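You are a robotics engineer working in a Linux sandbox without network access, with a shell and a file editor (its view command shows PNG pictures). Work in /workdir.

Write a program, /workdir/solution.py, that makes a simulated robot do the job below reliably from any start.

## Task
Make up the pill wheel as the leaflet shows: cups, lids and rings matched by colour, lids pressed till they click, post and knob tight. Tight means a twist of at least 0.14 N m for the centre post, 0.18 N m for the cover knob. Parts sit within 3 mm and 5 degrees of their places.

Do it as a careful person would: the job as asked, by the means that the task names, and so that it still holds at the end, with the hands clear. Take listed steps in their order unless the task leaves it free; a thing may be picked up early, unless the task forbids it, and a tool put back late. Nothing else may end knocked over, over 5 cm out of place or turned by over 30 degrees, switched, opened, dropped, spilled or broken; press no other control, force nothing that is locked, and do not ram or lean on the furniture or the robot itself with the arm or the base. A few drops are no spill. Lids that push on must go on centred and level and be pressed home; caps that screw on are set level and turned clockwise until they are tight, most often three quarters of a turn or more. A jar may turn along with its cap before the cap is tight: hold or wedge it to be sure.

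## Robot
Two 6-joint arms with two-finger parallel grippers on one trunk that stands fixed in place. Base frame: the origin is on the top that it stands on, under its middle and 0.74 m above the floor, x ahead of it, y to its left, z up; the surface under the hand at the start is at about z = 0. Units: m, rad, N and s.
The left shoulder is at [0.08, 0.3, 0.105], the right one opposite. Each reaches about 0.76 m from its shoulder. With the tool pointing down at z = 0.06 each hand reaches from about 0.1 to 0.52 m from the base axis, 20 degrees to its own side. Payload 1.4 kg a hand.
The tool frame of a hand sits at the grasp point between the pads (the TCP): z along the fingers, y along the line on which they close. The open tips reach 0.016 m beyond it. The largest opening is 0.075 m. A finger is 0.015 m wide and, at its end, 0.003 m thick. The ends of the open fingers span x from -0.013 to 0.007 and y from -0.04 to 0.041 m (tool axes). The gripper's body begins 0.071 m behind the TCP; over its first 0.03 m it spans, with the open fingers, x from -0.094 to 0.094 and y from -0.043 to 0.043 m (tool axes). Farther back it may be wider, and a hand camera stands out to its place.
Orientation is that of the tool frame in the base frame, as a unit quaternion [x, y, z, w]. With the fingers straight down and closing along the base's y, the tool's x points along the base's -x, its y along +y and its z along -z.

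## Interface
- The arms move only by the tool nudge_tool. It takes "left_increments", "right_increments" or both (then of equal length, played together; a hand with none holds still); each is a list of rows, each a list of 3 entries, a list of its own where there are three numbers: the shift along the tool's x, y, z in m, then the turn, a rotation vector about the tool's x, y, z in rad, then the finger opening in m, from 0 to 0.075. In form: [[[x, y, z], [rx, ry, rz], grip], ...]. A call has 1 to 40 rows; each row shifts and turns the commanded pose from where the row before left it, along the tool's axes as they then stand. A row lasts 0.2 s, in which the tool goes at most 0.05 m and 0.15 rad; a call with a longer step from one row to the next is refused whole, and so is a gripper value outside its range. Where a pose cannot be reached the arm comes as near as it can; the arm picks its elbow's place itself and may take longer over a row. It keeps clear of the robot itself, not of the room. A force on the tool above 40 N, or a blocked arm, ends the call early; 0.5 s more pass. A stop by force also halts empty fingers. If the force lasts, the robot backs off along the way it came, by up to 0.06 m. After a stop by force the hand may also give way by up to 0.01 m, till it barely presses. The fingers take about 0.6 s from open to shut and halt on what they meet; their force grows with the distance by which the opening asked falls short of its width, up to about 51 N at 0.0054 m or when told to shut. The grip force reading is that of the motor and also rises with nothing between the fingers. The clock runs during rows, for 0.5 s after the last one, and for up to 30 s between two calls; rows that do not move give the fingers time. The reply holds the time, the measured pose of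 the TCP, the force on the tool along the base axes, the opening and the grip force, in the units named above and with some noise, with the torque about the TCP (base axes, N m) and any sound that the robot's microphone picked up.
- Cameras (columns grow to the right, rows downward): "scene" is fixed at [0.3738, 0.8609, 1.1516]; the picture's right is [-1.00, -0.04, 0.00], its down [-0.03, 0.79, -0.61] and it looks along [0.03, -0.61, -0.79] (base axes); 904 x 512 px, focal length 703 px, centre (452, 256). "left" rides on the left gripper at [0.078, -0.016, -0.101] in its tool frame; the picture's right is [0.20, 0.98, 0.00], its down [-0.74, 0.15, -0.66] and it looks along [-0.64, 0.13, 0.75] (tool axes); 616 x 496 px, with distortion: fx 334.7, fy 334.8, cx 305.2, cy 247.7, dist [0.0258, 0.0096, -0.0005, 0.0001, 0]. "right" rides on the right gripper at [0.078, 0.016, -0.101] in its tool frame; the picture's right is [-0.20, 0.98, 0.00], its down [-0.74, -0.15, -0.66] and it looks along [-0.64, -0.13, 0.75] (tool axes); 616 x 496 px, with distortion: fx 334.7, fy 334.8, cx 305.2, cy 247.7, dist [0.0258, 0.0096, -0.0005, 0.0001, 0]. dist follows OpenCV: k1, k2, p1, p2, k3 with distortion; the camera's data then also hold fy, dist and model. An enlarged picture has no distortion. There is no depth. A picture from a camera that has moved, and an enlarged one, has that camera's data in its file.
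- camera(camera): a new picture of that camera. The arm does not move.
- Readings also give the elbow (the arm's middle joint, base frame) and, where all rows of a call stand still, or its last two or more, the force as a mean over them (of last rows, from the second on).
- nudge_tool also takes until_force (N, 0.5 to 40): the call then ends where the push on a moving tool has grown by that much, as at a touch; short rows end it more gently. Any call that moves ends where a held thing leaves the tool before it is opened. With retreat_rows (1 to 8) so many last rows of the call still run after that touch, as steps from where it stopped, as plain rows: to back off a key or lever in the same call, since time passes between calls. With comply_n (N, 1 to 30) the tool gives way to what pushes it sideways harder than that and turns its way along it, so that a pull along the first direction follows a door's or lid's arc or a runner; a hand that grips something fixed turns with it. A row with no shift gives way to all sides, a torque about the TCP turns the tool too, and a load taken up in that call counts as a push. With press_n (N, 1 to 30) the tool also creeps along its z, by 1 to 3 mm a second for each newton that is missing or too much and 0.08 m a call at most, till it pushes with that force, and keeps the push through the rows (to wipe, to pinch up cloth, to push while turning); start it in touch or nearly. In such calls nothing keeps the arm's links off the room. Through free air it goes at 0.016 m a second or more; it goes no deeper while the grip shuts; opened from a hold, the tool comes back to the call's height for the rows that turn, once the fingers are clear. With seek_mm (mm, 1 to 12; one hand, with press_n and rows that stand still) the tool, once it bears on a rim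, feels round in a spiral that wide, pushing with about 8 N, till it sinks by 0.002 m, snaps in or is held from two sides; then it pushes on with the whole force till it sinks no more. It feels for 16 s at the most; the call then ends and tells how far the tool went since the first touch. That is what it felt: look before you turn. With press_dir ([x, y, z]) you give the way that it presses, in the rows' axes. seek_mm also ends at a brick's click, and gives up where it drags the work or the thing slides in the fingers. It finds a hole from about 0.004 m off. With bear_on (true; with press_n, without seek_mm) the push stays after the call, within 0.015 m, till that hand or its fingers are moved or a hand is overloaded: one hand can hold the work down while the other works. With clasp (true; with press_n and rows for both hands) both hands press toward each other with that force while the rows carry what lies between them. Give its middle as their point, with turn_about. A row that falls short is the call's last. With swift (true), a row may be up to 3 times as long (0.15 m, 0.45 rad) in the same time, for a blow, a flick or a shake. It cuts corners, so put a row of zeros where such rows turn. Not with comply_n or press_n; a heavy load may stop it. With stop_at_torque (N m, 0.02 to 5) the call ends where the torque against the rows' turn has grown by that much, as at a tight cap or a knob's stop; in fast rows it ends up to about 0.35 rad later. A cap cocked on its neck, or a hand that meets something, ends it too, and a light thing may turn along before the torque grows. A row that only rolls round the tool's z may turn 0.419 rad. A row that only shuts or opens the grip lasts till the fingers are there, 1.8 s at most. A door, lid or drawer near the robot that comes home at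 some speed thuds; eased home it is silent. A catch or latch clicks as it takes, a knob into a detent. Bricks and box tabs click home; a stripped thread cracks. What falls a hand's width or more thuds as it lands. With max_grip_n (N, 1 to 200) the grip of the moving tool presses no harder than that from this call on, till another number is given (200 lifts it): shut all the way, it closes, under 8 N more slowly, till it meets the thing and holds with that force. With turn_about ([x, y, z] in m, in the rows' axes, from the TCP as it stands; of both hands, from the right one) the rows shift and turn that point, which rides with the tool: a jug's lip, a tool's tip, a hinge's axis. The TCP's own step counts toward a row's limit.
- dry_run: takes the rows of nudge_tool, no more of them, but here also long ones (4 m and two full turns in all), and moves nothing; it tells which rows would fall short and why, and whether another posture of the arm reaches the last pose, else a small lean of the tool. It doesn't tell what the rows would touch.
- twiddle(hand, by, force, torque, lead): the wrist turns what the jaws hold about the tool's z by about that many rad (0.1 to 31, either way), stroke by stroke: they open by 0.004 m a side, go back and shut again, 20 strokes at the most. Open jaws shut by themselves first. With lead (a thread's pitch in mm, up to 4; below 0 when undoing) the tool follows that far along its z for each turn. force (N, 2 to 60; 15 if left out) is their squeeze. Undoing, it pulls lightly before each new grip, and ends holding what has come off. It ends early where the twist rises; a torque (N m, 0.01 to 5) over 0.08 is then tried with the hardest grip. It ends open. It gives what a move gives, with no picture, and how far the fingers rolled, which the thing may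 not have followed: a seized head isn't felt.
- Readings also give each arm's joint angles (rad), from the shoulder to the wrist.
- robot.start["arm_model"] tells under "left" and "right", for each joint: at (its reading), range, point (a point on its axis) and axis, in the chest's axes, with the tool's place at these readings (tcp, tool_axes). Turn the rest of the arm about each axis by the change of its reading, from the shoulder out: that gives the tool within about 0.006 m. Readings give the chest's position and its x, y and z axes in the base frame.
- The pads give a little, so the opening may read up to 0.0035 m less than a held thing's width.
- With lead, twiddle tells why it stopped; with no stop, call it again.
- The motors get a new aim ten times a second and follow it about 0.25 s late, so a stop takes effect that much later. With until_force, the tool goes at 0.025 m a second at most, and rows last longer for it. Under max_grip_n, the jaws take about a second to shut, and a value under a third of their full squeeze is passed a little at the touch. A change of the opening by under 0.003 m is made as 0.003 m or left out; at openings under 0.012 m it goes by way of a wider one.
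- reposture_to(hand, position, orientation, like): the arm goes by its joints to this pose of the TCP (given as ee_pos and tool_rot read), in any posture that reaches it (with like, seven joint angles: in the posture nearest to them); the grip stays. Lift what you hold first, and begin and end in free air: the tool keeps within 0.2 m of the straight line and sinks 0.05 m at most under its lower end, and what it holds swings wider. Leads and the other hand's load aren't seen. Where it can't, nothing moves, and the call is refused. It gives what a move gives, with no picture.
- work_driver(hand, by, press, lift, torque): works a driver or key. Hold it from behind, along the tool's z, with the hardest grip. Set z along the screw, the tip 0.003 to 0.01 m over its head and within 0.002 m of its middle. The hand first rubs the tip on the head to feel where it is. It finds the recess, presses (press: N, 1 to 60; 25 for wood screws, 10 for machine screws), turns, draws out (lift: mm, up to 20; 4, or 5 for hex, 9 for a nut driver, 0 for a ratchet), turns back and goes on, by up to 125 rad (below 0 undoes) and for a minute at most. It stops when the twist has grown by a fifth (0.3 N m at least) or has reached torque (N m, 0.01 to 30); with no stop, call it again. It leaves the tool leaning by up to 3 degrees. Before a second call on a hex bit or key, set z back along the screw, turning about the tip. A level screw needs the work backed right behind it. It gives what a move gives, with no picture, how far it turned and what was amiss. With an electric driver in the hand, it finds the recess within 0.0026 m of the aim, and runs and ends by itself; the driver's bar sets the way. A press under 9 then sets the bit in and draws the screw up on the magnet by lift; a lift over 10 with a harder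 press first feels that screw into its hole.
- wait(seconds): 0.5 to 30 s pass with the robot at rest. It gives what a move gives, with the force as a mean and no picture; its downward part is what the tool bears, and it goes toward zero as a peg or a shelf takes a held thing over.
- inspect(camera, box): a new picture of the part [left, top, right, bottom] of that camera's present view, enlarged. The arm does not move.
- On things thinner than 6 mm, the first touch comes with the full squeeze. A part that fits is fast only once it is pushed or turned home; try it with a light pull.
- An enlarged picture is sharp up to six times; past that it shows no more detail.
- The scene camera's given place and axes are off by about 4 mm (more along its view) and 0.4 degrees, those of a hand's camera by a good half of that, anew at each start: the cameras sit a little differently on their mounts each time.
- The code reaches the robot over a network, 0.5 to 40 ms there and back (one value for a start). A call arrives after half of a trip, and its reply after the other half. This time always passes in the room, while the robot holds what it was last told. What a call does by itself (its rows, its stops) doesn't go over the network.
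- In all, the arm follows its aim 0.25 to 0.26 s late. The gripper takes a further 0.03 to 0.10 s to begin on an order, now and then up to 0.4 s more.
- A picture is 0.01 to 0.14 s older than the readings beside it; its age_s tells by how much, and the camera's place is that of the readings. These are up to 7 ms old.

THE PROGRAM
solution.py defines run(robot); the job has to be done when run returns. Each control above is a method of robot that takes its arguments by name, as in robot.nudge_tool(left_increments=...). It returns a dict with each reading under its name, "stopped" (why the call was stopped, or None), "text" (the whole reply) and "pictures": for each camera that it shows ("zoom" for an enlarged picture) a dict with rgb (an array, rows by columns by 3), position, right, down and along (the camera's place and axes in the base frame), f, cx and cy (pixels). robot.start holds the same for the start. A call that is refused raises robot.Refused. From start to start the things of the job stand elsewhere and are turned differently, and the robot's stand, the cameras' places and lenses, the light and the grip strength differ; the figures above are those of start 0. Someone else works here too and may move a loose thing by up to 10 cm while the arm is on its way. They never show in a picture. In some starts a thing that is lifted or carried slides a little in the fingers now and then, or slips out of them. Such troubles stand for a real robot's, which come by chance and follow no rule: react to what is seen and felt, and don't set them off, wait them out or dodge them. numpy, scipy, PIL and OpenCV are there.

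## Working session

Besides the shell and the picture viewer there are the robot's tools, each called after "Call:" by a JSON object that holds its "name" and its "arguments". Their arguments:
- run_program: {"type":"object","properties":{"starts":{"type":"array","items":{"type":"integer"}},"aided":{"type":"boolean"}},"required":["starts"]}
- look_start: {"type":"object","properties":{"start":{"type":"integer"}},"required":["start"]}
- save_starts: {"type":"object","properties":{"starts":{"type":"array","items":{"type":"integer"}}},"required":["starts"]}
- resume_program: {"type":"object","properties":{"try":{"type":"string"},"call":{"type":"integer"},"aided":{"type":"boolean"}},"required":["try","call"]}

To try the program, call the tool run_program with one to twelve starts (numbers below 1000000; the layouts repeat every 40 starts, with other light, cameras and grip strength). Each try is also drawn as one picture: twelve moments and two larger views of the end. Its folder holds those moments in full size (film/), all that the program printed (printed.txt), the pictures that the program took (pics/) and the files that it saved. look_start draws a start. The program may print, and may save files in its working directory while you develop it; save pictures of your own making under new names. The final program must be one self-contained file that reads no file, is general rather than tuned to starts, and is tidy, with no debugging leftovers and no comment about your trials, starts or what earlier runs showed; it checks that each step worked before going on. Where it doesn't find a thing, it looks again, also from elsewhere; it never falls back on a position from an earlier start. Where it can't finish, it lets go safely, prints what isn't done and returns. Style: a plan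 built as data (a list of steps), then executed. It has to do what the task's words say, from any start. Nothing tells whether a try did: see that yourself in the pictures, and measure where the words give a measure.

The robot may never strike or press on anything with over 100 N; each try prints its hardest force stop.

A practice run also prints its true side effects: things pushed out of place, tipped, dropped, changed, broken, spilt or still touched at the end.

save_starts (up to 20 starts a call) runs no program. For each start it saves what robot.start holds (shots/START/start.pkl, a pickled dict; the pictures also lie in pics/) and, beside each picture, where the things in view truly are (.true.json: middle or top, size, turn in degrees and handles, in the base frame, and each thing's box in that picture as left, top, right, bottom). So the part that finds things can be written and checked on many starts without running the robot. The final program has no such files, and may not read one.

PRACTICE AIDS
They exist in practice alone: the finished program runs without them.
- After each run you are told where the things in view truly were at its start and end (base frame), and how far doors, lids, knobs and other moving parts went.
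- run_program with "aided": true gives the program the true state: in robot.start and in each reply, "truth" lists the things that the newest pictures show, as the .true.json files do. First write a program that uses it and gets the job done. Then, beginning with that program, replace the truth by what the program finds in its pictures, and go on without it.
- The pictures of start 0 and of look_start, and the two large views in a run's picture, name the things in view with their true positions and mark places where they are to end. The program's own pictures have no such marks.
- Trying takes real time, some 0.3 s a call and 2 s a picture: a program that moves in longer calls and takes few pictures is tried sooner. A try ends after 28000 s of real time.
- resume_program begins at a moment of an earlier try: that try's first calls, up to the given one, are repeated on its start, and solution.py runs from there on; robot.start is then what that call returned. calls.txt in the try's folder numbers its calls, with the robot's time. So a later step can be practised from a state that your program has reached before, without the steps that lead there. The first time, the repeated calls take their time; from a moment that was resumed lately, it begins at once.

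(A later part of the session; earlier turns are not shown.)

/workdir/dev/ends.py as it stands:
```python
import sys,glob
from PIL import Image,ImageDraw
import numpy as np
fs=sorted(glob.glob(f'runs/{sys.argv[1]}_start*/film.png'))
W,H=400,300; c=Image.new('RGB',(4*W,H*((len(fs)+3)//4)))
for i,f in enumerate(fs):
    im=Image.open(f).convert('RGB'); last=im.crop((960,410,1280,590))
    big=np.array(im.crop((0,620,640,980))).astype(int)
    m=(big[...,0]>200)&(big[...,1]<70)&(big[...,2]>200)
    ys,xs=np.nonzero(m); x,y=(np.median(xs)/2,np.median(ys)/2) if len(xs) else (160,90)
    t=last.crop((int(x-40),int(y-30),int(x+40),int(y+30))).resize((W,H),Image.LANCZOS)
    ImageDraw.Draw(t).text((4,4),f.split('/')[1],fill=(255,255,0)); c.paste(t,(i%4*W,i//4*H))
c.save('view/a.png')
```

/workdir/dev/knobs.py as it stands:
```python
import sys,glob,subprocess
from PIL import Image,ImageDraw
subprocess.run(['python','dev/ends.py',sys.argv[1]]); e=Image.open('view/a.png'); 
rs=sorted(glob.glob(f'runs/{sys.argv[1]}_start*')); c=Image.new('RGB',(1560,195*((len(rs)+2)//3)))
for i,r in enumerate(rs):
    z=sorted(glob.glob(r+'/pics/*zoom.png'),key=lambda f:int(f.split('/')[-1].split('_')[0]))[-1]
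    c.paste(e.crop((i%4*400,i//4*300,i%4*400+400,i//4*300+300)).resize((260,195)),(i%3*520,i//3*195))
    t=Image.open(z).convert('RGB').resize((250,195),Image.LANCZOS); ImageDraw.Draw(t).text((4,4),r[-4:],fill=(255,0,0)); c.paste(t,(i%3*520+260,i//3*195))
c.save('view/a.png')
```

View /workdir/view/a.png

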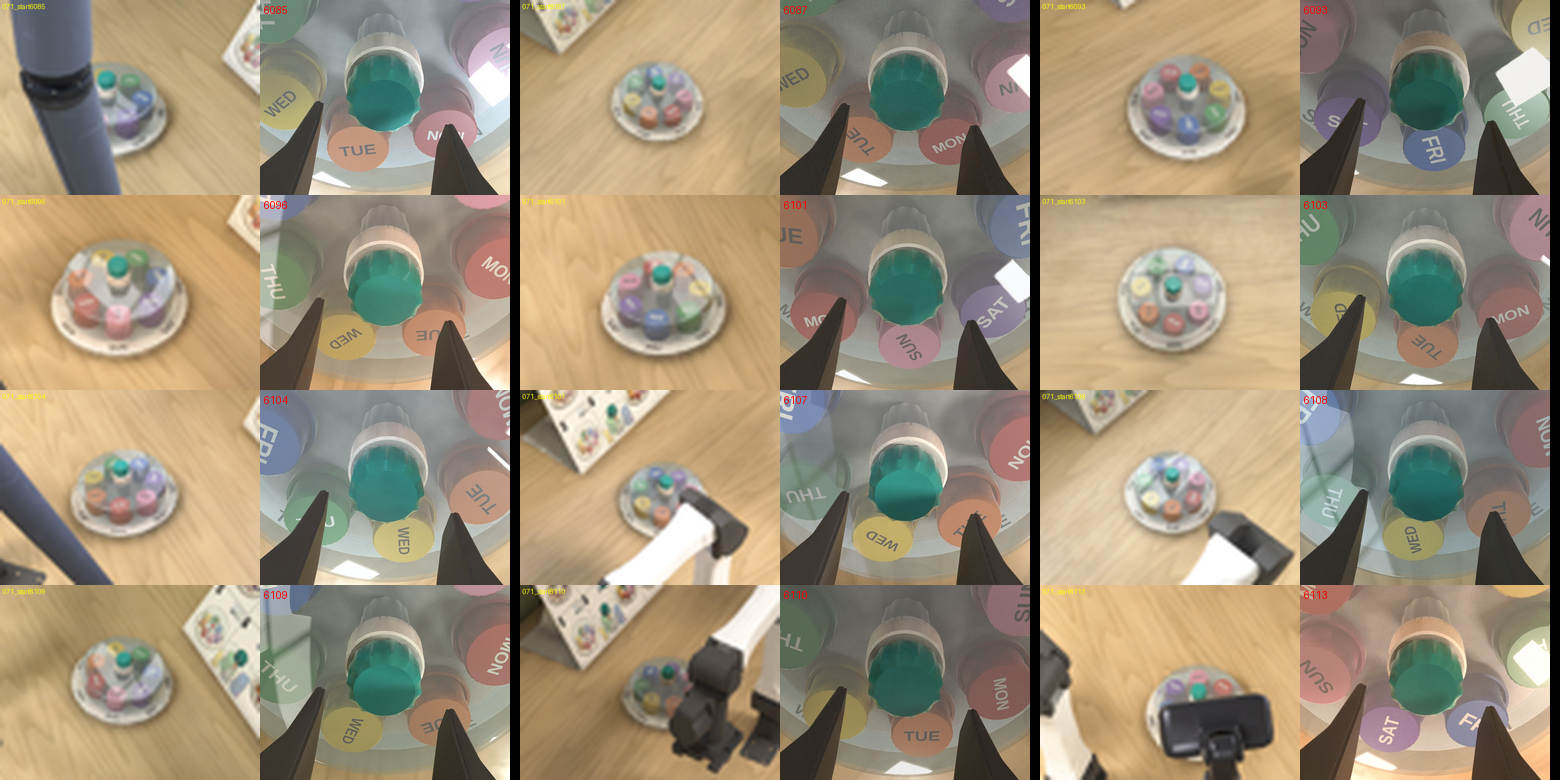

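Call:
{"name": "run_program", "arguments": {"starts": [6200,6203,6210,6214,6215,6219,6222,6225,6231,6232,6234,6235]}}

```text
start 6200: the program ran to its end; ended at 1732 s after 1416 calls; force stops 0; side effects: none; picture: runs/072_start6200/film.png
truly, at the start (base frame, m): pill wheel base middle [0.361, 0.046, 0.013], turned -134.0 degrees; red pill cup middle [0.532, 0.105, 0.014], turned -10.0 degrees; orange pill cup middle [0.333, 0.292, 0.014], turned -5.0 degrees; yellow pill cup middle [0.605, 0.163, 0.014], turned 164.0 degrees; green pill cup middle [0.633, 0.308, 0.014], turned 148.0 degrees; blue pill cup middle [0.474, 0.235, 0.014], turned -65.0 degrees; purple pill cup middle [0.585, 0.255, 0.014], turned 137.0 degrees; pink pill cup middle [0.457, 0.307, 0.014], turned -65.0 degrees; clear cover middle [0.72, 0.077, 0.029], turned -127.0 degrees; red cup lid middle [0.125, -0.125, 0.006], turned 78.0 degrees; orange cup lid middle [0.232, -0.157, 0.006], turned -112.0 degrees; yellow cup lid middle [0.215, -0.062, 0.006], turned -154.0 degrees; green cup lid middle [0.179, -0.199, 0.006], turned 177.0 degrees; blue cup lid middle [0.001, -0.113, 0.006], turned -1.0 degrees; pink cup lid middle [0.27, -0.096, 0.006], turned -39.0 degrees; centre post middle [0.436, -0.104, 0.013], turned 63.0 degrees
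truly, at the end (base frame, m): pill wheel base middle [0.371, 0.044, 0.013], turned -149.0 degrees; red pill cup middle [0.341, 0.093, 0.028], turned 24.0 degrees; orange pill cup middle [0.391, 0.098, 0.028], turned -23.0 degrees; yellow pill cup middle [0.426, 0.062, 0.028], turned 137.0 degrees; green pill cup middle [0.42, 0.012, 0.028], turned 150.0 degrees; purple pill cup middle [0.329, 0.003, 0.028], turned 88.0 degrees; pink pill cup middle [0.314, 0.051, 0.028], turned -143.0 degrees; clear cover middle [0.37, 0.044, 0.045], turned -115.0 degrees; red cup lid middle [0.341, 0.093, 0.042], turned 110.0 degrees; orange cup lid middle [0.391, 0.098, 0.042], turned 11.0 degrees; yellow cup lid middle [0.426, 0.062, 0.042], turned -112.0 degrees; green cup lid middle [0.42, 0.012, 0.042], turned -110.0 degrees; blue cup lid middle [0.377, -0.014, 0.042], turned -89.0 degrees; purple cup lid middle [0.329, 0.003, 0.042], turned -31.0 degrees; pink cup lid middle [0.314, 0.051, 0.042], turned -60.0 degrees; centre post middle [0.371, 0.044, 0.048], turned 60.0 degrees
put the orange cup in its ring: the orange cup is not where it was
The pill wheel is made up.

start 6203: the program ran to its end; ended at 1658 s after 1217 calls; force stops 0; side effects: none; picture: runs/072_start6203/film.png
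truly, at the start (base frame, m): red pill cup middle [0.436, 0.129, 0.014], turned -83.0 degrees; orange pill cup middle [0.308, 0.28, 0.014], turned 64.0 degrees; yellow pill cup middle [0.57, 0.329, 0.014], turned -124.0 degrees; green pill cup middle [0.408, 0.303, 0.014], turned 63.0 degrees; blue pill cup middle [0.367, 0.2, 0.014], turned -16.0 degrees; purple pill cup middle [0.491, 0.232, 0.014], turned -29.0 degrees; pink pill cup middle [0.499, 0.305, 0.014], turned 51.0 degrees; clear cover middle [0.64, 0.148, 0.029], turned -161.0 degrees; red cup lid middle [-0.042, -0.098, 0.006], turned 83.0 degrees; orange cup lid middle [0.192, -0.171, 0.006], turned -180.0 degrees; yellow cup lid middle [0.064, -0.086, 0.006], turned 157.0 degrees; green cup lid middle [0.0, -0.178, 0.006], turned -153.0 degrees; blue cup lid middle [-0.036, -0.266, 0.006], turned 112.0 degrees; purple cup lid middle [0.139, -0.202, 0.006], turned 136.0 degrees; pink cup lid middle [0.119, -0.034, 0.006], turned 143.0 degrees; centre post middle [0.248, -0.121, 0.013], turned -48.0 degrees
truly, at the end (base frame, m): pill wheel base middle [0.294, 0.054, 0.013], turned -143.0 degrees; red pill cup middle [0.26, 0.1, 0.028], turned -35.0 degrees; orange pill cup middle [0.309, 0.11, 0.028], turned 34.0 degrees; yellow pill cup middle [0.347, 0.078, 0.028], turned 115.0 degrees; green pill cup middle [0.346, 0.028, 0.028], turned 24.0 degrees; blue pill cup middle [0.306, -0.003, 0.028], turned -48.0 degrees; pink pill cup middle [0.237, 0.056, 0.028], turned -33.0 degrees; clear cover middle [0.294, 0.054, 0.045], turned 127.0 degrees; red cup lid middle [0.26, 0.1, 0.042], turned 32.0 degrees; orange cup lid middle [0.309, 0.11, 0.042], turned -52.0 degrees; yellow cup lid middle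 [0.347, 0.078, 0.042], turned 136.0 degrees; green cup lid middle [0.346, 0.028, 0.042], turned 118.0 degrees; blue cup lid middle [0.306, -0.003, 0.042], turned 77.0 degrees; purple cup lid middle [0.257, 0.009, 0.042], turned 174.0 degrees; pink cup lid middle [0.237, 0.056, 0.042], turned 151.0 degrees; centre post middle [0.294, 0.054, 0.048], turned -111.0 degrees
The pill wheel is made up.

start 6210: the program ran to its end; ended at 1407 s after 1093 calls; force stops 0; side effects: none; picture: runs/072_start6210/film.png
truly, at the start (base frame, m): pill wheel base middle [0.263, 0.285, 0.013], turned 85.0 degrees; red pill cup middle [0.387, 0.478, 0.014], turned 25.0 degrees; orange pill cup middle [0.109, 0.423, 0.014], turned -39.0 degrees; green pill cup middle [0.351, 0.69, 0.014], turned 120.0 degrees; pink pill cup middle [0.191, 0.571, 0.014], turned -71.0 degrees; clear cover middle [0.565, 0.52, 0.029], turned 16.0 degrees; red cup lid middle [0.22, 0.012, 0.006], turned -89.0 degrees; orange cup lid middle [0.329, 0.049, 0.006], turned -43.0 degrees; yellow cup lid middle [0.289, 0.133, 0.006], turned -97.0 degrees; green cup lid middle [0.32, -0.045, 0.006], turned -142.0 degrees; blue cup lid middle [0.148, -0.017, 0.006], turned 179.0 degrees; purple cup lid middle [0.222, 0.103, 0.006], turned -101.0 degrees; pink cup lid middle [0.353, 0.114, 0.006], turned -110.0 degrees; centre post middle [0.443, 0.248, 0.013], turned -41.0 degrees; cover knob middle [0.421, 0.143, 0.009], turned 146.0 degrees; leaflet middle [0.614, 0.077, 0.133], turned -92.0 degrees
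truly, at the end (base frame, m): pill wheel base middle [0.26, 0.283, 0.013], turned 91.0 degrees; red pill cup middle [0.317, 0.284, 0.028], turned 0.0 degrees; orange pill cup middle [0.297, 0.238, 0.028], turned -63.0 degrees; yellow pill cup middle [0.248, 0.226, 0.028], turned -172.0 degrees; green pill cup middle [0.208, 0.256, 0.028], turned -75.0 degrees; blue pill cup middle [0.207, 0.307, 0.028], turned 28.0 degrees; purple pill cup middle [0.245, 0.339, 0.028], turned -123.0 degrees; pink pill cup middle [0.294, 0.329, 0.028], turned -126.0 degrees; clear cover middle [0.259, 0.282, 0.045], turned -45.0 degrees; red cup lid middle [0.317, 0.284, 0.042], turned -24.0 degrees; orange cup lid middle [0.297, 0.238, 0.042], turned -20.0 degrees; yellow cup lid middle [0.248, 0.226, 0.042], turned -83.0 degrees; green cup lid middle [0.208, 0.256, 0.042], turned -138.0 degrees; blue cup lid middle [0.207, 0.307, 0.042], turned -57.0 degrees; purple cup lid middle [0.245, 0.339, 0.042], turned -36.0 degrees; pink cup lid middle [0.294, 0.329, 0.042], turned -136.0 degrees
The pill wheel is made up.

start 6214: the program ran to its end; ended at 1458 s after 1195 calls; force stops 0; side effects: none; picture: runs/072_start6214/film.png
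truly, at the start (base frame, m): pill wheel base middle [0.414, 0.09, 0.013], turned -50.0 degrees; red pill cup middle [0.526, 0.224, 0.014], turned 179.0 degrees; orange pill cup middle [0.368, 0.362, 0.014], turned 5.0 degrees; yellow pill cup middle [0.511, 0.334, 0.014], turned -29.0 degrees; green pill cup middle [0.61, 0.371, 0.014], turned 59.0 degrees; blue pill cup middle [0.231, 0.307, 0.014], turned 60.0 degrees; purple pill cup middle [0.444, 0.308, 0.014], turned -49.0 degrees; pink pill cup middle [0.43, 0.463, 0.014], turned 30.0 degrees; clear cover middle [0.694, 0.158, 0.029], turned 152.0 degrees; red cup lid middle [0.048, 0.103, 0.006], turned 18.0 degrees; orange cup lid middle [0.218, -0.097, 0.006], turned 38.0 degrees; yellow cup lid middle [0.226, 0.059, 0.006], turned -121.0 degrees; green cup lid middle [0.126, -0.039, 0.006], turned -35.0 degrees; blue cup lid middle [0.025, -0.164, 0.006], turned 80.0 degrees; purple cup lid middle [0.149, 0.156, 0.006], turned -167.0 degrees; pink cup lid middle [0.315, -0.04, 0.006], turned -130.0 degrees
truly, at the end (base frame, m): pill wheel base middle [0.421, 0.09, 0.013], turned -56.0 degrees; red pill cup middle [0.374, 0.057, 0.028], turned -151.0 degrees; orange pill cup middle [0.366, 0.107, 0.028], turned -38.0 degrees; yellow pill cup middle [0.4, 0.144, 0.028], turned -89.0 degrees; green pill cup middle [0.45, 0.14, 0.028], turned 22.0 degrees; blue pill cup middle [0.478, 0.099, 0.028], turned 69.0 degrees; purple pill cup middle [0.464, 0.051, 0.028], turned -159.0 degrees; pink pill cup middle [0.417, 0.032, 0.028], turned 11.0 degrees; clear cover middle [0.422, 0.09, 0.045], turned -69.0 degrees; red cup lid middle [0.374, 0.057, 0.042], turned -23.0 degrees; orange cup lid middle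 [0.366, 0.107, 0.042], turned 77.0 degrees; yellow cup lid middle [0.4, 0.144, 0.042], turned -125.0 degrees; green cup lid middle [0.45, 0.14, 0.042], turned 25.0 degrees; blue cup lid middle [0.478, 0.099, 0.042], turned 141.0 degrees; purple cup lid middle [0.464, 0.051, 0.042], turned 102.0 degrees; pink cup lid middle [0.417, 0.032, 0.042], turned -170.0 degrees
The pill wheel is made up.

start 6215: the program ran to its end; ended at 1487 s after 1270 calls; force stops 0; side effects: none; picture: runs/072_start6215/film.png
truly, at the start (base frame, m): pill wheel base middle [0.438, 0.114, 0.013], turned -134.0 degrees; red pill cup middle [0.567, 0.234, 0.014], turned 163.0 degrees; orange pill cup middle [0.61, 0.343, 0.014], turned -35.0 degrees; yellow pill cup middle [0.707, 0.373, 0.014], turned -60.0 degrees; green pill cup middle [0.49, 0.486, 0.014], turned 99.0 degrees; blue pill cup middle [0.367, 0.316, 0.014], turned 127.0 degrees; purple pill cup middle [0.642, 0.279, 0.014], turned 7.0 degrees; pink pill cup middle [0.491, 0.313, 0.014], turned -100.0 degrees; clear cover middle [0.784, 0.178, 0.029], turned -1.0 degrees; red cup lid middle [0.133, 0.001, 0.006], turned -124.0 degrees; orange cup lid middle [0.239, -0.141, 0.006], turned -82.0 degrees; yellow cup lid middle [0.287, 0.008, 0.006], turned -138.0 degrees; green cup lid middle [0.177, -0.055, 0.006], turned 134.0 degrees; blue cup lid middle [0.126, -0.172, 0.006], turned 80.0 degrees; purple cup lid middle [0.144, 0.132, 0.006], turned 65.0 degrees; pink cup lid middle [0.339, -0.02, 0.006], turned -138.0 degrees
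truly, at the end (base frame, m): pill wheel base middle [0.41, 0.113, 0.013], turned -145.0 degrees; red pill cup middle [0.377, 0.161, 0.028], turned -151.0 degrees; orange pill cup middle [0.427, 0.168, 0.028], turned -80.0 degrees; yellow pill cup middle [0.464, 0.134, 0.028], turned -173.0 degrees; green pill cup middle [0.461, 0.084, 0.028], turned 72.0 degrees; blue pill cup middle [0.419, 0.056, 0.028], turned 154.0 degrees; purple pill cup middle [0.371, 0.07, 0.028], turned -37.0 degrees; pink pill cup middle [0.352, 0.117, 0.028], turned -150.0 degrees; clear cover middle [0.409, 0.113, 0.045], turned -149.0 degrees; red cup lid middle [0.377, 0.161, 0.042], turned -118.0 degrees; orange cup lid middle [0.427, 0.168, 0.042], turned -125.0 degrees; yellow cup lid middle [0.464, 0.134, 0.042], turned -31.0 degrees; green cup lid middle [0.461, 0.084, 0.042], turned 70.0 degrees; blue cup lid middle [0.419, 0.056, 0.042], turned -71.0 degrees; purple cup lid middle [0.371, 0.07, 0.042], turned 82.0 degrees; pink cup lid middle [0.352, 0.117, 0.042], turned -171.0 degrees
put the green cup in its ring: the green cup is not where it was
The pill wheel is made up.

start 6219: the program ran to its end; ended at 1554 s after 1203 calls; force stops 0; side effects: none; picture: runs/072_start6219/film.png
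truly, at the start (base frame, m): pill wheel base middle [0.303, 0.246, 0.013], turned -95.0 degrees; red pill cup middle [0.172, 0.398, 0.014], turned -35.0 degrees; green pill cup middle [0.106, 0.525, 0.014], turned 161.0 degrees; blue pill cup middle [0.305, 0.403, 0.014], turned 9.0 degrees; purple pill cup middle [0.366, 0.443, 0.014], turned 30.0 degrees; pink pill cup middle [0.262, 0.485, 0.014], turned -33.0 degrees; clear cover middle [0.537, 0.501, 0.029], turned -40.0 degrees; red cup lid middle [0.091, -0.045, 0.006], turned -64.0 degrees; orange cup lid middle [0.207, -0.056, 0.006], turned -98.0 degrees; yellow cup lid middle [0.118, 0.224, 0.006], turned 49.0 degrees; green cup lid middle [0.308, -0.017, 0.006], turned -62.0 degrees; blue cup lid middle [0.074, -0.126, 0.006], turned 31.0 degrees; purple cup lid middle [0.1, 0.129, 0.006], turned -13.0 degrees; pink cup lid middle [0.216, 0.085, 0.006], turned -47.0 degrees; centre post middle [0.387, 0.089, 0.013], turned -158.0 degrees; cover knob middle [0.392, 0.009, 0.009], turned 138.0 degrees
truly, at the end (base frame, m): pill wheel base middle [0.304, 0.245, 0.013], turned -97.0 degrees; red pill cup middle [0.247, 0.252, 0.028], turned -124.0 degrees; orange pill cup middle [0.274, 0.294, 0.028], turned -93.0 degrees; yellow pill cup middle [0.324, 0.299, 0.028], turned -89.0 degrees; green pill cup middle [0.359, 0.263, 0.028], turned 42.0 degrees; blue pill cup middle [0.353, 0.213, 0.028], turned -30.0 degrees; purple pill cup middle [0.31, 0.187, 0.028], turned -50.0 degrees; pink pill cup middle [0.262, 0.204, 0.028], turned -113.0 degrees; clear cover middle [0.303, 0.244, 0.045], turned -128.0 degrees; red cup lid middle [0.247, 0.252, 0.042], turned -74.0 degrees; orange cup lid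 middle [0.274, 0.294, 0.042], turned -29.0 degrees; yellow cup lid middle [0.324, 0.299, 0.042], turned 10.0 degrees; green cup lid middle [0.359, 0.263, 0.042], turned -32.0 degrees; blue cup lid middle [0.353, 0.213, 0.042], turned 33.0 degrees; purple cup lid middle [0.31, 0.187, 0.042], turned 28.0 degrees; pink cup lid middle [0.262, 0.204, 0.042], turned -28.0 degrees
set the post on: the post is not where it was
The pill wheel is made up.

start 6222: the program ran to its end; ended at 1392 s after 1189 calls; force stops 0; side effects: none; picture: runs/072_start6222/film.png
truly, at the start (base frame, m): pill wheel base middle [0.448, 0.19, 0.013], turned -134.0 degrees; red pill cup middle [0.566, 0.308, 0.014], turned -31.0 degrees; orange pill cup middle [0.565, 0.398, 0.014], turned -65.0 degrees; yellow pill cup middle [0.698, 0.412, 0.014], turned -44.0 degrees; green pill cup middle [0.605, 0.537, 0.014], turned -81.0 degrees; blue pill cup middle [0.352, 0.388, 0.014], turned -140.0 degrees; purple pill cup middle [0.623, 0.333, 0.014], turned -35.0 degrees; pink pill cup middle [0.507, 0.489, 0.014], turned -111.0 degrees; clear cover middle [0.751, 0.242, 0.029], turned -66.0 degrees; red cup lid middle [0.312, -0.037, 0.006], turned 149.0 degrees; orange cup lid middle [0.201, 0.009, 0.006], turned -145.0 degrees; yellow cup lid middle [0.28, 0.158, 0.006], turned -13.0 degrees; green cup lid middle [0.247, -0.126, 0.006], turned 141.0 degrees; blue cup lid middle [0.094, -0.121, 0.006], turned -152.0 degrees; purple cup lid middle [0.256, 0.049, 0.006], turned -154.0 degrees; pink cup lid middle [0.317, 0.086, 0.006], turned -146.0 degrees
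truly, at the end (base frame, m): pill wheel base middle [0.453, 0.188, 0.013], turned -142.0 degrees; red pill cup middle [0.418, 0.233, 0.028], turned 102.0 degrees; orange pill cup middle [0.468, 0.244, 0.028], turned -90.0 degrees; yellow pill cup middle [0.506, 0.211, 0.028], turned -15.0 degrees; green pill cup middle [0.505, 0.162, 0.028], turned -56.0 degrees; purple pill cup middle [0.416, 0.142, 0.028], turned -72.0 degrees; pink pill cup middle [0.395, 0.188, 0.028], turned -56.0 degrees; clear cover middle [0.452, 0.187, 0.045], turned -52.0 degrees; red cup lid middle [0.418, 0.233, 0.042], turned -135.0 degrees; orange cup lid middle [0.468, 0.244, 0.042], turned -99.0 degrees; yellow cup lid middle [0.506, 0.211, 0.042], turned 71.0 degrees; green cup lid middle [0.505, 0.162, 0.042], turned 148.0 degrees; blue cup lid middle [0.465, 0.13, 0.042], turned 164.0 degrees; purple cup lid middle [0.416, 0.142, 0.042], turned -129.0 degrees; pink cup lid middle [0.395, 0.188, 0.042], turned -119.0 degrees; centre post middle [0.453, 0.188, 0.048], turned 126.0 degrees
The pill wheel is made up.

start 6225: the program ran to its end; ended at 1497 s after 1262 calls; force stops 0; side effects: none; picture: runs/072_start6225/film.png
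truly, at the start (base frame, m): pill wheel base middle [0.418, 0.124, 0.013], turned -138.0 degrees; red pill cup middle [0.599, 0.182, 0.014], turned -160.0 degrees; orange pill cup middle [0.454, 0.402, 0.014], turned 137.0 degrees; yellow pill cup middle [0.769, 0.323, 0.014], turned 30.0 degrees; blue pill cup middle [0.524, 0.272, 0.014], turned -55.0 degrees; purple pill cup middle [0.65, 0.297, 0.014], turned -71.0 degrees; pink pill cup middle [0.52, 0.471, 0.014], turned -135.0 degrees; clear cover middle [0.75, 0.02, 0.029], turned -40.0 degrees; red cup lid middle [0.213, 0.15, 0.006], turned -152.0 degrees; orange cup lid middle [0.153, -0.034, 0.006], turned -40.0 degrees; yellow cup lid middle [0.281, -0.042, 0.006], turned 152.0 degrees; green cup lid middle [0.192, -0.115, 0.006], turned 135.0 degrees; blue cup lid middle [0.102, -0.143, 0.006], turned 130.0 degrees; purple cup lid middle [0.254, 0.047, 0.006], turned 121.0 degrees; pink cup lid middle [0.316, 0.028, 0.006], turned -144.0 degrees; centre post middle [0.371, -0.058, 0.013], turned -67.0 degrees
truly, at the end (base frame, m): pill wheel base middle [0.427, 0.128, 0.013], turned -150.0 degrees; red pill cup middle [0.398, 0.177, 0.028], turned -138.0 degrees; orange pill cup middle [0.448, 0.182, 0.028], turned 99.0 degrees; yellow pill cup middle [0.483, 0.145, 0.028], turned 0.0 degrees; green pill cup middle [0.476, 0.095, 0.028], turned 100.0 degrees; blue pill cup middle [0.432, 0.07, 0.028], turned -43.0 degrees; purple pill cup middle [0.385, 0.088, 0.028], turned -120.0 degrees; pink pill cup middle [0.37, 0.136, 0.028], turned -74.0 degrees; clear cover middle [0.427, 0.127, 0.045], turned -94.0 degrees; red cup lid middle [0.398, 0.177, 0.042], turned -160.0 degrees; orange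 cup lid middle [0.448, 0.182, 0.042], turned 12.0 degrees; yellow cup lid middle [0.483, 0.145, 0.042], turned 134.0 degrees; green cup lid middle [0.476, 0.095, 0.042], turned 97.0 degrees; blue cup lid middle [0.432, 0.07, 0.042], turned 21.0 degrees; purple cup lid middle [0.385, 0.088, 0.042], turned 133.0 degrees; pink cup lid middle [0.37, 0.136, 0.042], turned -172.0 degrees
set the blue lid on: the hand does not get down to the blue lid
The pill wheel is made up.

start 6231: the program ran to its end; ended at 1532 s after 1245 calls; force stops 0; side effects: none; picture: runs/072_start6231/film.png
truly, at the start (base frame, m): pill wheel base middle [0.43, 0.146, 0.013], turned -141.0 degrees; red pill cup middle [0.603, 0.189, 0.014], turned 111.0 degrees; orange pill cup middle [0.354, 0.306, 0.014], turned 128.0 degrees; yellow pill cup middle [0.674, 0.366, 0.014], turned -71.0 degrees; green pill cup middle [0.488, 0.464, 0.014], turned 114.0 degrees; blue pill cup middle [0.474, 0.324, 0.014], turned -142.0 degrees; purple pill cup middle [0.573, 0.247, 0.014], turned 29.0 degrees; pink pill cup middle [0.564, 0.347, 0.014], turned 90.0 degrees; clear cover middle [0.786, 0.137, 0.029], turned -47.0 degrees; red cup lid middle [0.098, 0.05, 0.006], turned 128.0 degrees; orange cup lid middle [0.274, -0.099, 0.006], turned 54.0 degrees; yellow cup lid middle [0.258, 0.193, 0.006], turned 148.0 degrees; green cup lid middle [0.218, -0.171, 0.006], turned -156.0 degrees; blue cup lid middle [0.157, -0.2, 0.006], turned 79.0 degrees; purple cup lid middle [0.214, 0.078, 0.006], turned -78.0 degrees; pink cup lid middle [0.371, -0.121, 0.006], turned 153.0 degrees
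truly, at the end (base frame, m): pill wheel base middle [0.43, 0.147, 0.013], turned -141.0 degrees; red pill cup middle [0.394, 0.192, 0.028], turned 150.0 degrees; orange pill cup middle [0.442, 0.204, 0.028], turned 110.0 degrees; yellow pill cup middle [0.482, 0.172, 0.028], turned -70.0 degrees; green pill cup middle [0.482, 0.122, 0.028], turned 104.0 degrees; blue pill cup middle [0.443, 0.091, 0.028], turned -171.0 degrees; purple pill cup middle [0.394, 0.101, 0.028], turned -1.0 degrees; pink pill cup middle [0.372, 0.147, 0.028], turned -30.0 degrees; clear cover middle [0.429, 0.146, 0.045], turned -108.0 degrees; red cup lid middle [0.394, 0.192, 0.042], turned -179.0 degrees; orange cup lid middle [0.442, 0.204, 0.042], turned 65.0 degrees; yellow cup lid middle [0.482, 0.172, 0.042], turned -153.0 degrees; green cup lid middle [0.482, 0.122, 0.042], turned 55.0 degrees; blue cup lid middle [0.443, 0.091, 0.042], turned 151.0 degrees; purple cup lid middle [0.394, 0.101, 0.042], turned -58.0 degrees; pink cup lid middle [0.372, 0.147, 0.042], turned -147.0 degrees
The pill wheel is made up.

start 6232: the program ran to its end; ended at 1468 s after 1122 calls; force stops 0; side effects: none; picture: runs/072_start6232/film.png
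truly, at the start (base frame, m): pill wheel base middle [0.26, 0.35, 0.013], turned -90.0 degrees; red pill cup middle [0.246, 0.5, 0.014], turned 39.0 degrees; orange pill cup middle [0.319, 0.514, 0.014], turned 59.0 degrees; yellow pill cup middle [0.222, 0.675, 0.014], turned -28.0 degrees; green pill cup middle [0.061, 0.639, 0.014], turned -118.0 degrees; blue pill cup middle [0.105, 0.433, 0.014], turned 131.0 degrees; purple pill cup middle [0.338, 0.621, 0.014], turned -25.0 degrees; pink pill cup middle [0.246, 0.577, 0.014], turned -84.0 degrees; clear cover middle [0.506, 0.646, 0.029], turned -61.0 degrees; red cup lid middle [0.105, 0.09, 0.006], turned 41.0 degrees; yellow cup lid middle [0.236, 0.199, 0.006], turned 141.0 degrees; green cup lid middle [0.35, -0.116, 0.006], turned -24.0 degrees; blue cup lid middle [0.263, -0.012, 0.006], turned 97.0 degrees; centre post middle [0.403, 0.292, 0.034], turned -2.0 degrees; cover knob middle [0.4, 0.149, 0.009], turned -142.0 degrees; leaflet middle [0.573, 0.226, 0.133], turned -97.0 degrees
truly, at the end (base frame, m): pill wheel base middle [0.259, 0.348, 0.013], turned -82.0 degrees; red pill cup middle [0.202, 0.34, 0.028], turned 53.0 degrees; orange pill cup middle [0.217, 0.388, 0.028], turned 54.0 degrees; yellow pill cup middle [0.264, 0.406, 0.028], turned -54.0 degrees; green pill cup middle [0.308, 0.38, 0.028], turned 161.0 degrees; blue pill cup middle [0.315, 0.331, 0.028], turned 35.0 degrees; pink pill cup middle [0.231, 0.298, 0.028], turned -166.0 degrees; clear cover middle [0.259, 0.348, 0.045], turned -84.0 degrees; red cup lid middle [0.202, 0.34, 0.042], turned -175.0 degrees; orange cup lid middle [0.217, 0.388, 0.042], turned -122.0 degrees; yellow cup lid middle [0.264,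 0.406, 0.042], turned -105.0 degrees; green cup lid middle [0.308, 0.38, 0.042], turned -40.0 degrees; blue cup lid middle [0.315, 0.331, 0.042], turned 164.0 degrees; purple cup lid middle [0.281, 0.294, 0.042], turned -43.0 degrees; pink cup lid middle [0.231, 0.298, 0.042], turned -62.0 degrees; centre post middle [0.259, 0.348, 0.048], turned 28.0 degrees
The pill wheel is made up.

start 6234: the program ran to its end; ended at 1514 s after 1202 calls; force stops 0; side effects: none; picture: runs/072_start6234/film.png
truly, at the start (base frame, m): pill wheel base middle [0.267, 0.142, 0.013], turned 177.0 degrees; red pill cup middle [0.468, 0.311, 0.014], turned 109.0 degrees; orange pill cup middle [0.179, 0.334, 0.014], turned -178.0 degrees; yellow pill cup middle [0.474, 0.478, 0.014], turned 142.0 degrees; green pill cup middle [0.388, 0.567, 0.014], turned -57.0 degrees; blue pill cup middle [0.302, 0.323, 0.014], turned 176.0 degrees; purple pill cup middle [0.283, 0.384, 0.014], turned -153.0 degrees; pink pill cup middle [0.346, 0.384, 0.014], turned 2.0 degrees; clear cover middle [0.655, 0.354, 0.029], turned -103.0 degrees; red cup lid middle [0.405, -0.103, 0.006], turned -120.0 degrees; orange cup lid middle [0.363, -0.168, 0.006], turned -140.0 degrees; yellow cup lid middle [0.339, -0.077, 0.006], turned 142.0 degrees; green cup lid middle [0.46, -0.268, 0.006], turned -34.0 degrees; purple cup lid middle [0.154, -0.053, 0.006], turned 55.0 degrees; pink cup lid middle [0.482, 0.013, 0.006], turned 103.0 degrees; centre post middle [0.449, 0.094, 0.013], turned -88.0 degrees
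truly, at the end (base frame, m): pill wheel base middle [0.27, 0.14, 0.013], turned 174.0 degrees; red pill cup middle [0.276, 0.197, 0.028], turned 89.0 degrees; orange pill cup middle [0.318, 0.171, 0.028], turned 103.0 degrees; yellow pill cup middle [0.324, 0.121, 0.028], turned 83.0 degrees; green pill cup middle [0.289, 0.085, 0.028], turned -147.0 degrees; blue pill cup middle [0.239, 0.09, 0.028], turned 118.0 degrees; purple pill cup middle [0.212, 0.132, 0.028], turned 118.0 degrees; pink pill cup middle [0.229, 0.18, 0.028], turned -58.0 degrees; clear cover middle [0.269, 0.139, 0.045], turned -150.0 degrees; red cup lid middle [0.276, 0.197, 0.042], turned -69.0 degrees; orange cup lid middle [0.318, 0.171, 0.042], turned -100.0 degrees; yellow cup lid middle [0.324, 0.121, 0.042], turned 113.0 degrees; green cup lid middle [0.289, 0.085, 0.042], turned -43.0 degrees; blue cup lid middle [0.239, 0.09, 0.042], turned -170.0 degrees; purple cup lid middle [0.212, 0.132, 0.042], turned 64.0 degrees; pink cup lid middle [0.229, 0.18, 0.042], turned -6.0 degrees
The pill wheel is made up.

start 6235: the program ran to its end; ended at 1482 s after 1200 calls; force stops 0; side effects: none; picture: runs/072_start6235/film.png
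truly, at the start (base frame, m): pill wheel base middle [0.31, 0.3, 0.013], turned -90.0 degrees; red pill cup middle [0.364, 0.506, 0.014], turned -75.0 degrees; yellow pill cup middle [0.489, 0.641, 0.014], turned 31.0 degrees; green pill cup middle [0.305, 0.675, 0.014], turned -36.0 degrees; blue pill cup middle [0.275, 0.447, 0.014], turned 177.0 degrees; purple pill cup middle [0.403, 0.599, 0.014], turned -16.0 degrees; pink pill cup middle [0.158, 0.506, 0.014], turned 127.0 degrees; clear cover middle [0.53, 0.472, 0.029], turned 3.0 degrees; red cup lid middle [0.104, 0.112, 0.006], turned -145.0 degrees; orange cup lid middle [0.37, 0.011, 0.006], turned 89.0 degrees; yellow cup lid middle [0.222, 0.116, 0.006], turned 86.0 degrees; green cup lid middle [0.282, -0.007, 0.006], turned -66.0 degrees; blue cup lid middle [0.181, 0.049, 0.006], turned -135.0 degrees; purple cup lid middle [0.285, 0.094, 0.006], turned -97.0 degrees; pink cup lid middle [0.37, 0.09, 0.006], turned -73.0 degrees; centre post middle [0.454, 0.163, 0.013], turned -77.0 degrees
truly, at the end (base frame, m): pill wheel base middle [0.31, 0.299, 0.013], turned -90.0 degrees; red pill cup middle [0.253, 0.299, 0.028], turned 177.0 degrees; orange pill cup middle [0.275, 0.345, 0.028], turned -39.0 degrees; yellow pill cup middle [0.324, 0.356, 0.028], turned 42.0 degrees; green pill cup middle [0.363, 0.325, 0.028], turned -85.0 degrees; blue pill cup middle [0.363, 0.274, 0.028], turned 138.0 degrees; purple pill cup middle [0.324, 0.243, 0.028], turned -64.0 degrees; pink pill cup middle [0.275, 0.254, 0.028], turned 28.0 degrees; clear cover middle [0.311, 0.299, 0.045], turned -26.0 degrees; red cup lid middle [0.253, 0.299, 0.042], turned -85.0 degrees; orange cup lid middle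 [0.275, 0.345, 0.042], turned 149.0 degrees; yellow cup lid middle [0.324, 0.356, 0.042], turned 148.0 degrees; green cup lid middle [0.363, 0.325, 0.042], turned -4.0 degrees; blue cup lid middle [0.363, 0.274, 0.042], turned -75.0 degrees; purple cup lid middle [0.324, 0.243, 0.042], turned -66.0 degrees; pink cup lid middle [0.275, 0.254, 0.042], turned -62.0 degrees
put the orange cup in its ring: the hand does not get down to the orange cup
The pill wheel is made up.
```

```bash
cd /workdir && python dev/knobs.py 072 && cp view/a.png view/k072.png; ls runs/072_start6200; cat runs/072_start*/printed.txt | sort | uniq -c
```

```text
calls.txt
film
film.png
pics
printed.txt
solution.py
     12 The pill wheel is made up.
      1 put the green cup in its ring: the green cup is not where it was
      1 put the orange cup in its ring: the hand does not get down to the orange cup
      1 put the orange cup in its ring: the orange cup is not where it was
      1 set the blue lid on: the hand does not get down to the blue lid
      1 set the post on: the post is not where it was
```

View /workdir/view/k072.png

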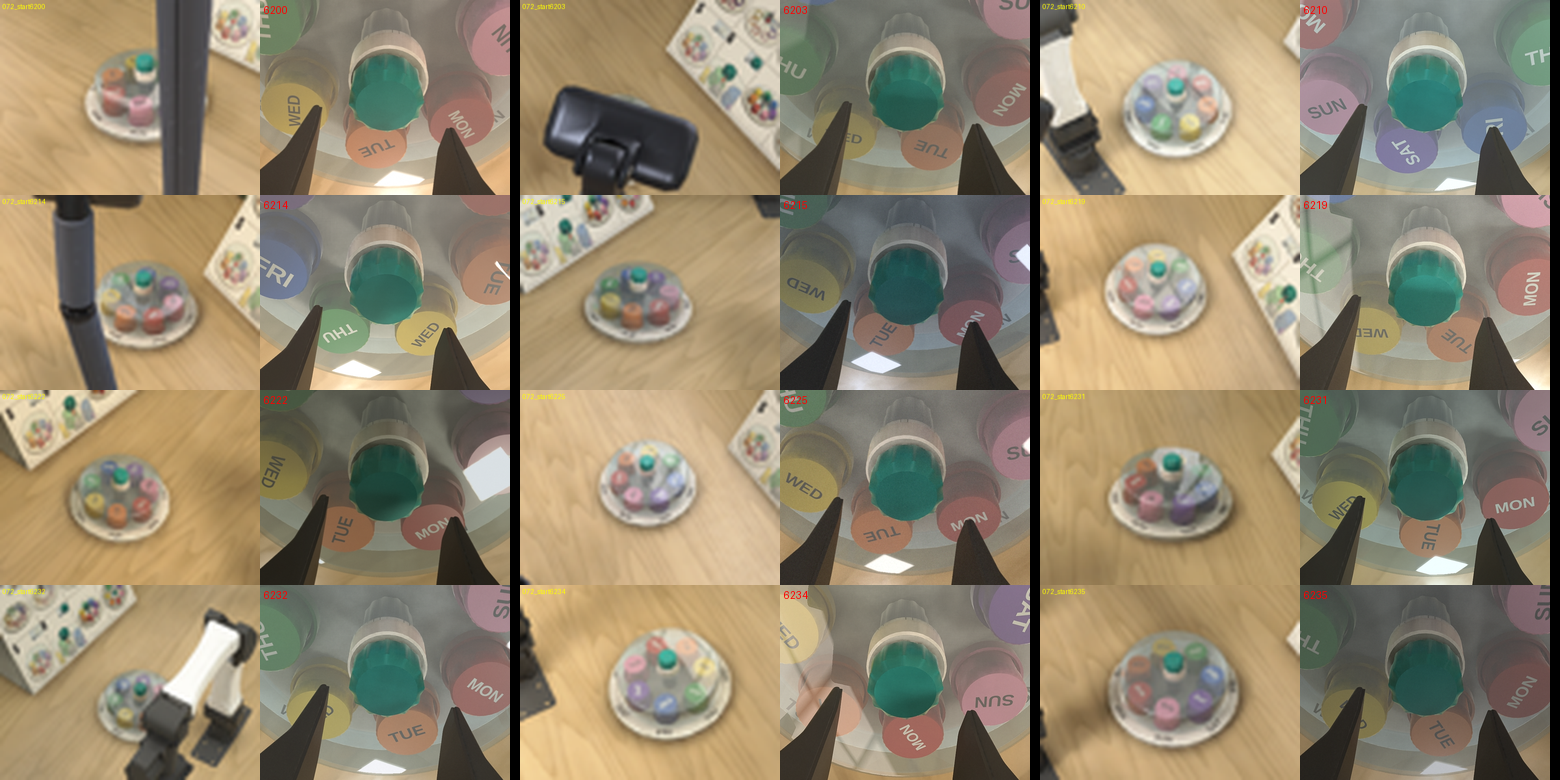

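Call:
{"name": "run_program", "arguments": {"starts": [6236,6237,6238,6239]}}

```text
start 6236: the program ran to its end; ended at 1460 s after 1225 calls; force stops 0; side effects: none; picture: runs/073_start6236/film.png
truly, at the start (base frame, m): pill wheel base middle [0.376, 0.212, 0.013], turned -130.0 degrees; red pill cup middle [0.52, 0.319, 0.014], turned 165.0 degrees; orange pill cup middle [0.452, 0.469, 0.014], turned -71.0 degrees; yellow pill cup middle [0.675, 0.456, 0.014], turned 110.0 degrees; green pill cup middle [0.646, 0.532, 0.014], turned -22.0 degrees; blue pill cup middle [0.261, 0.409, 0.014], turned 81.0 degrees; purple pill cup middle [0.622, 0.346, 0.014], turned -73.0 degrees; pink pill cup middle [0.435, 0.393, 0.014], turned 44.0 degrees; clear cover middle [0.703, 0.214, 0.029], turned -25.0 degrees; red cup lid middle [0.123, 0.04, 0.006], turned 45.0 degrees; orange cup lid middle [0.199, 0.01, 0.006], turned 101.0 degrees; yellow cup lid middle [0.151, 0.212, 0.006], turned 173.0 degrees; green cup lid middle [0.248, -0.086, 0.006], turned 79.0 degrees; blue cup lid middle [0.117, -0.11, 0.006], turned 177.0 degrees; purple cup lid middle [0.214, 0.102, 0.006], turned -166.0 degrees; pink cup lid middle [0.292, 0.061, 0.006], turned -138.0 degrees
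truly, at the end (base frame, m): pill wheel base middle [0.381, 0.214, 0.013], turned -137.0 degrees; red pill cup middle [0.342, 0.256, 0.028], turned -118.0 degrees; orange pill cup middle [0.389, 0.271, 0.028], turned -106.0 degrees; yellow pill cup middle [0.431, 0.243, 0.028], turned 86.0 degrees; green pill cup middle [0.436, 0.193, 0.028], turned -68.0 degrees; blue pill cup middle [0.399, 0.159, 0.028], turned 25.0 degrees; purple pill cup middle [0.35, 0.166, 0.028], turned -104.0 degrees; pink pill cup middle [0.324, 0.209, 0.028], turned 30.0 degrees; clear cover middle [0.381, 0.213, 0.045], turned 41.0 degrees; red cup lid middle [0.342, 0.256, 0.042], turned 89.0 degrees; orange cup lid middle [0.389, 0.271, 0.042], turned 159.0 degrees; yellow cup lid middle [0.431, 0.243, 0.042], turned 168.0 degrees; green cup lid middle [0.436, 0.193, 0.042], turned 124.0 degrees; blue cup lid middle [0.399, 0.159, 0.042], turned -129.0 degrees; purple cup lid middle [0.35, 0.166, 0.042], turned -139.0 degrees; pink cup lid middle [0.324, 0.209, 0.042], turned -173.0 degrees
The pill wheel is made up.

start 6237: the program ran to its end; ended at 1433 s after 1285 calls; force stops 0; side effects: none; picture: runs/073_start6237/film.png
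truly, at the start (base frame, m): pill wheel base middle [0.38, 0.184, 0.013], turned -136.0 degrees; red pill cup middle [0.488, 0.294, 0.014], turned -16.0 degrees; orange pill cup middle [0.545, 0.226, 0.014], turned -63.0 degrees; yellow pill cup middle [0.586, 0.348, 0.014], turned -62.0 degrees; green pill cup middle [0.674, 0.48, 0.014], turned 169.0 degrees; blue pill cup middle [0.468, 0.367, 0.014], turned 6.0 degrees; purple pill cup middle [0.632, 0.392, 0.014], turned 95.0 degrees; pink pill cup middle [0.451, 0.462, 0.014], turned -16.0 degrees; clear cover middle [0.716, 0.154, 0.029], turned -35.0 degrees; red cup lid middle [0.227, 0.045, 0.006], turned 40.0 degrees; orange cup lid middle [0.279, -0.046, 0.006], turned -141.0 degrees; yellow cup lid middle [0.253, 0.102, 0.006], turned -135.0 degrees; green cup lid middle [0.197, -0.107, 0.006], turned -12.0 degrees; blue cup lid middle [0.144, 0.071, 0.006], turned -100.0 degrees; purple cup lid middle [0.148, 0.166, 0.006], turned 49.0 degrees; pink cup lid middle [0.314, 0.03, 0.006], turned -139.0 degrees
truly, at the end (base frame, m): pill wheel base middle [0.384, 0.182, 0.013], turned -141.0 degrees; red pill cup middle [0.347, 0.227, 0.028], turned 26.0 degrees; orange pill cup middle [0.396, 0.239, 0.028], turned 49.0 degrees; yellow pill cup middle [0.435, 0.208, 0.028], turned -80.0 degrees; green pill cup middle [0.437, 0.158, 0.028], turned 131.0 degrees; blue pill cup middle [0.398, 0.125, 0.028], turned -33.0 degrees; purple pill cup middle [0.348, 0.136, 0.028], turned 56.0 degrees; pink pill cup middle [0.326, 0.181, 0.028], turned -33.0 degrees; clear cover middle [0.383, 0.181, 0.045], turned -17.0 degrees; red cup lid middle [0.347, 0.227, 0.042], turned 63.0 degrees; orange cup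 lid middle [0.396, 0.239, 0.042], turned -87.0 degrees; yellow cup lid middle [0.435, 0.208, 0.042], turned -113.0 degrees; green cup lid middle [0.437, 0.158, 0.042], turned 40.0 degrees; blue cup lid middle [0.398, 0.125, 0.042], turned -60.0 degrees; purple cup lid middle [0.348, 0.136, 0.042], turned 51.0 degrees; pink cup lid middle [0.326, 0.181, 0.042], turned -168.0 degrees
put the pink cup in its ring: the pink cup is not where it was
The pill wheel is made up.

start 6238: the program ran to its end; ended at 1499 s after 1212 calls; force stops 0; side effects: none; picture: runs/073_start6238/film.png
truly, at the start (base frame, m): pill wheel base middle [0.236, 0.097, 0.013], turned 173.0 degrees; red pill cup middle [0.396, 0.28, 0.014], turned -25.0 degrees; orange pill cup middle [0.202, 0.311, 0.014], turned -112.0 degrees; yellow pill cup middle [0.426, 0.446, 0.014], turned -14.0 degrees; green pill cup middle [0.378, 0.559, 0.014], turned -175.0 degrees; blue pill cup middle [0.402, 0.188, 0.014], turned 15.0 degrees; purple pill cup middle [0.306, 0.245, 0.014], turned -17.0 degrees; pink pill cup middle [0.294, 0.517, 0.014], turned -81.0 degrees; clear cover middle [0.58, 0.411, 0.029], turned -93.0 degrees; red cup lid middle [0.288, -0.146, 0.006], turned -62.0 degrees; orange cup lid middle [0.381, -0.173, 0.006], turned 78.0 degrees; yellow cup lid middle [0.389, 0.036, 0.006], turned -139.0 degrees; green cup lid middle [0.232, -0.232, 0.006], turned 54.0 degrees; blue cup lid middle [0.392, -0.29, 0.006], turned 29.0 degrees; purple cup lid middle [0.213, -0.073, 0.006], turned -110.0 degrees; pink cup lid middle [0.358, -0.103, 0.006], turned -85.0 degrees
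truly, at the end (base frame, m): pill wheel base middle [0.236, 0.095, 0.013], turned 164.0 degrees; red pill cup middle [0.253, 0.151, 0.028], turned -50.0 degrees; orange pill cup middle [0.29, 0.117, 0.028], turned 163.0 degrees; yellow pill cup middle [0.287, 0.067, 0.028], turned -80.0 degrees; green pill cup middle [0.246, 0.038, 0.028], turned 89.0 degrees; blue pill cup middle [0.198, 0.052, 0.028], turned -29.0 degrees; purple pill cup middle [0.179, 0.098, 0.028], turned -82.0 degrees; pink pill cup middle [0.203, 0.142, 0.028], turned -165.0 degrees; clear cover middle [0.235, 0.095, 0.045], turned 173.0 degrees; red cup lid middle [0.253, 0.151, 0.042], turned -138.0 degrees; orange cup lid middle [0.29, 0.117, 0.042], turned 112.0 degrees; yellow cup lid middle [0.287, 0.067, 0.042], turned -144.0 degrees; green cup lid middle [0.246, 0.038, 0.042], turned 108.0 degrees; blue cup lid middle [0.198, 0.052, 0.042], turned 94.0 degrees; purple cup lid middle [0.179, 0.098, 0.042], turned -115.0 degrees; pink cup lid middle [0.203, 0.142, 0.042], turned 99.0 degrees
The pill wheel is made up.

start 6239: the program ran to its end; ended at 1605 s after 1304 calls; force stops 0; side effects: none; picture: runs/073_start6239/film.png
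truly, at the start (base frame, m): pill wheel base middle [0.336, 0.09, 0.013], turned -135.0 degrees; red pill cup middle [0.531, 0.057, 0.014], turned -46.0 degrees; orange pill cup middle [0.489, 0.178, 0.014], turned -32.0 degrees; yellow pill cup middle [0.692, 0.209, 0.014], turned 25.0 degrees; green pill cup middle [0.587, 0.344, 0.014], turned -35.0 degrees; blue pill cup middle [0.282, 0.247, 0.014], turned 103.0 degrees; purple pill cup middle [0.465, 0.247, 0.014], turned 169.0 degrees; pink pill cup middle [0.411, 0.369, 0.014], turned -86.0 degrees; clear cover middle [0.751, 0.045, 0.029], turned -43.0 degrees; red cup lid middle [0.072, -0.099, 0.006], turned 124.0 degrees; orange cup lid middle [0.218, -0.197, 0.006], turned -73.0 degrees; yellow cup lid middle [0.216, -0.011, 0.006], turned -12.0 degrees; green cup lid middle [0.147, -0.238, 0.006], turned -91.0 degrees; blue cup lid middle [0.016, -0.152, 0.006], turned 151.0 degrees; purple cup lid middle [0.161, 0.043, 0.006], turned 156.0 degrees; pink cup lid middle [0.258, -0.09, 0.006], turned 111.0 degrees
truly, at the end (base frame, m): pill wheel base middle [0.34, 0.089, 0.013], turned -142.0 degrees; red pill cup middle [0.304, 0.134, 0.028], turned 30.0 degrees; orange pill cup middle [0.353, 0.145, 0.028], turned -87.0 degrees; yellow pill cup middle [0.392, 0.113, 0.028], turned 11.0 degrees; green pill cup middle [0.391, 0.063, 0.028], turned -82.0 degrees; blue pill cup middle [0.351, 0.032, 0.028], turned 75.0 degrees; purple pill cup middle [0.302, 0.043, 0.028], turned 135.0 degrees; pink pill cup middle [0.282, 0.09, 0.028], turned -171.0 degrees; clear cover middle [0.34, 0.089, 0.045], turned -124.0 degrees; red cup lid middle [0.304, 0.134, 0.042], turned -171.0 degrees; orange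 cup lid middle [0.353, 0.145, 0.042], turned 11.0 degrees; yellow cup lid middle [0.392, 0.113, 0.042], turned 22.0 degrees; green cup lid middle [0.391, 0.063, 0.042], turned -66.0 degrees; blue cup lid middle [0.351, 0.032, 0.042], turned 97.0 degrees; purple cup lid middle [0.302, 0.043, 0.042], turned 172.0 degrees; pink cup lid middle [0.282, 0.09, 0.042], turned 106.0 degrees
put the blue cup in its ring: the blue cup is not where it was
The pill wheel is made up.
```

```bash
cd /workdir && python dev/knobs.py 073 && cp view/a.png view/k073.png; for r in 070 071 072 073; do for d in runs/${r}_start*; do cmp -s $d/solution.py solution.py || echo DIFF $d; grep -v "is made up" $d/printed.txt | sed "s|^|${d##*/}: |"; done; done; grep -l "is made up" runs/07[0-3]_start*/printed.txt | wc -l; ls -d runs/07[0-3]_start* | sed 's/.*start//' | awk '{print $1%40}' | sort -nu | wc -l; grep -nE "open\(|pickle|truth|imwrite|imread|\.save\(" solution.py
```

```text
070_start6042: set the post on: the left arm stopped in row 21 (left hand): the held thing left the tool; the commanded pose is now the measured one
070_start6042: put the red cup in its ring: the red cup has slid in the fingers
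070_start6042: put the purple cup in its ring: the purple cup has slid in the fingers
070_start6049: set the post on: the post is not where it was
070_start6051: set the blue lid on: the hand does not get down to the blue lid
070_start6058: set the red lid on: the left arm stopped in row 16 (left hand): the held thing left the tool; the commanded pose is now the measured one
070_start6058: set the blue lid on: the hand does not get down to the blue lid
070_start6060: set the yellow lid on: the yellow lid is not where it was
070_start6066: calibrate the left arm: the landmarks do not agree
070_start6066: put the pink cup in its ring: the hand does not get down to the pink cup
071_start6085: put the purple cup in its ring: the purple cup is not where it was
071_start6085: put the cover on: the left arm stopped in row 3 (left hand): the held thing left the tool; the commanded pose is now the measured one
071_start6085: put the cover on: the left arm stopped in row 5 (left hand): the held thing left the tool; the commanded pose is now the measured one
071_start6101: set the post on: the left arm stopped in row 4 (left hand): the held thing left the tool; the commanded pose is now the measured one
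071_start6108: set the pink lid on: the pink lid is not where it was
071_start6109: calibrate the left arm: the wheel has been moved
071_start6113: put the green cup in its ring: the green cup has slid in the fingers
071_start6113: put the green cup in its ring: the green cup has slid in the fingers
072_start6200: put the orange cup in its ring: the orange cup is not where it was
072_start6215: put the green cup in its ring: the green cup is not where it was
072_start6219: set the post on: the post is not where it was
072_start6225: set the blue lid on: the hand does not get down to the blue lid
072_start6235: put the orange cup in its ring: the hand does not get down to the orange cup
073_start6237: put the pink cup in its ring: the pink cup is not where it was
073_start6239: put the blue cup in its ring: the blue cup is not where it was
40
40
```

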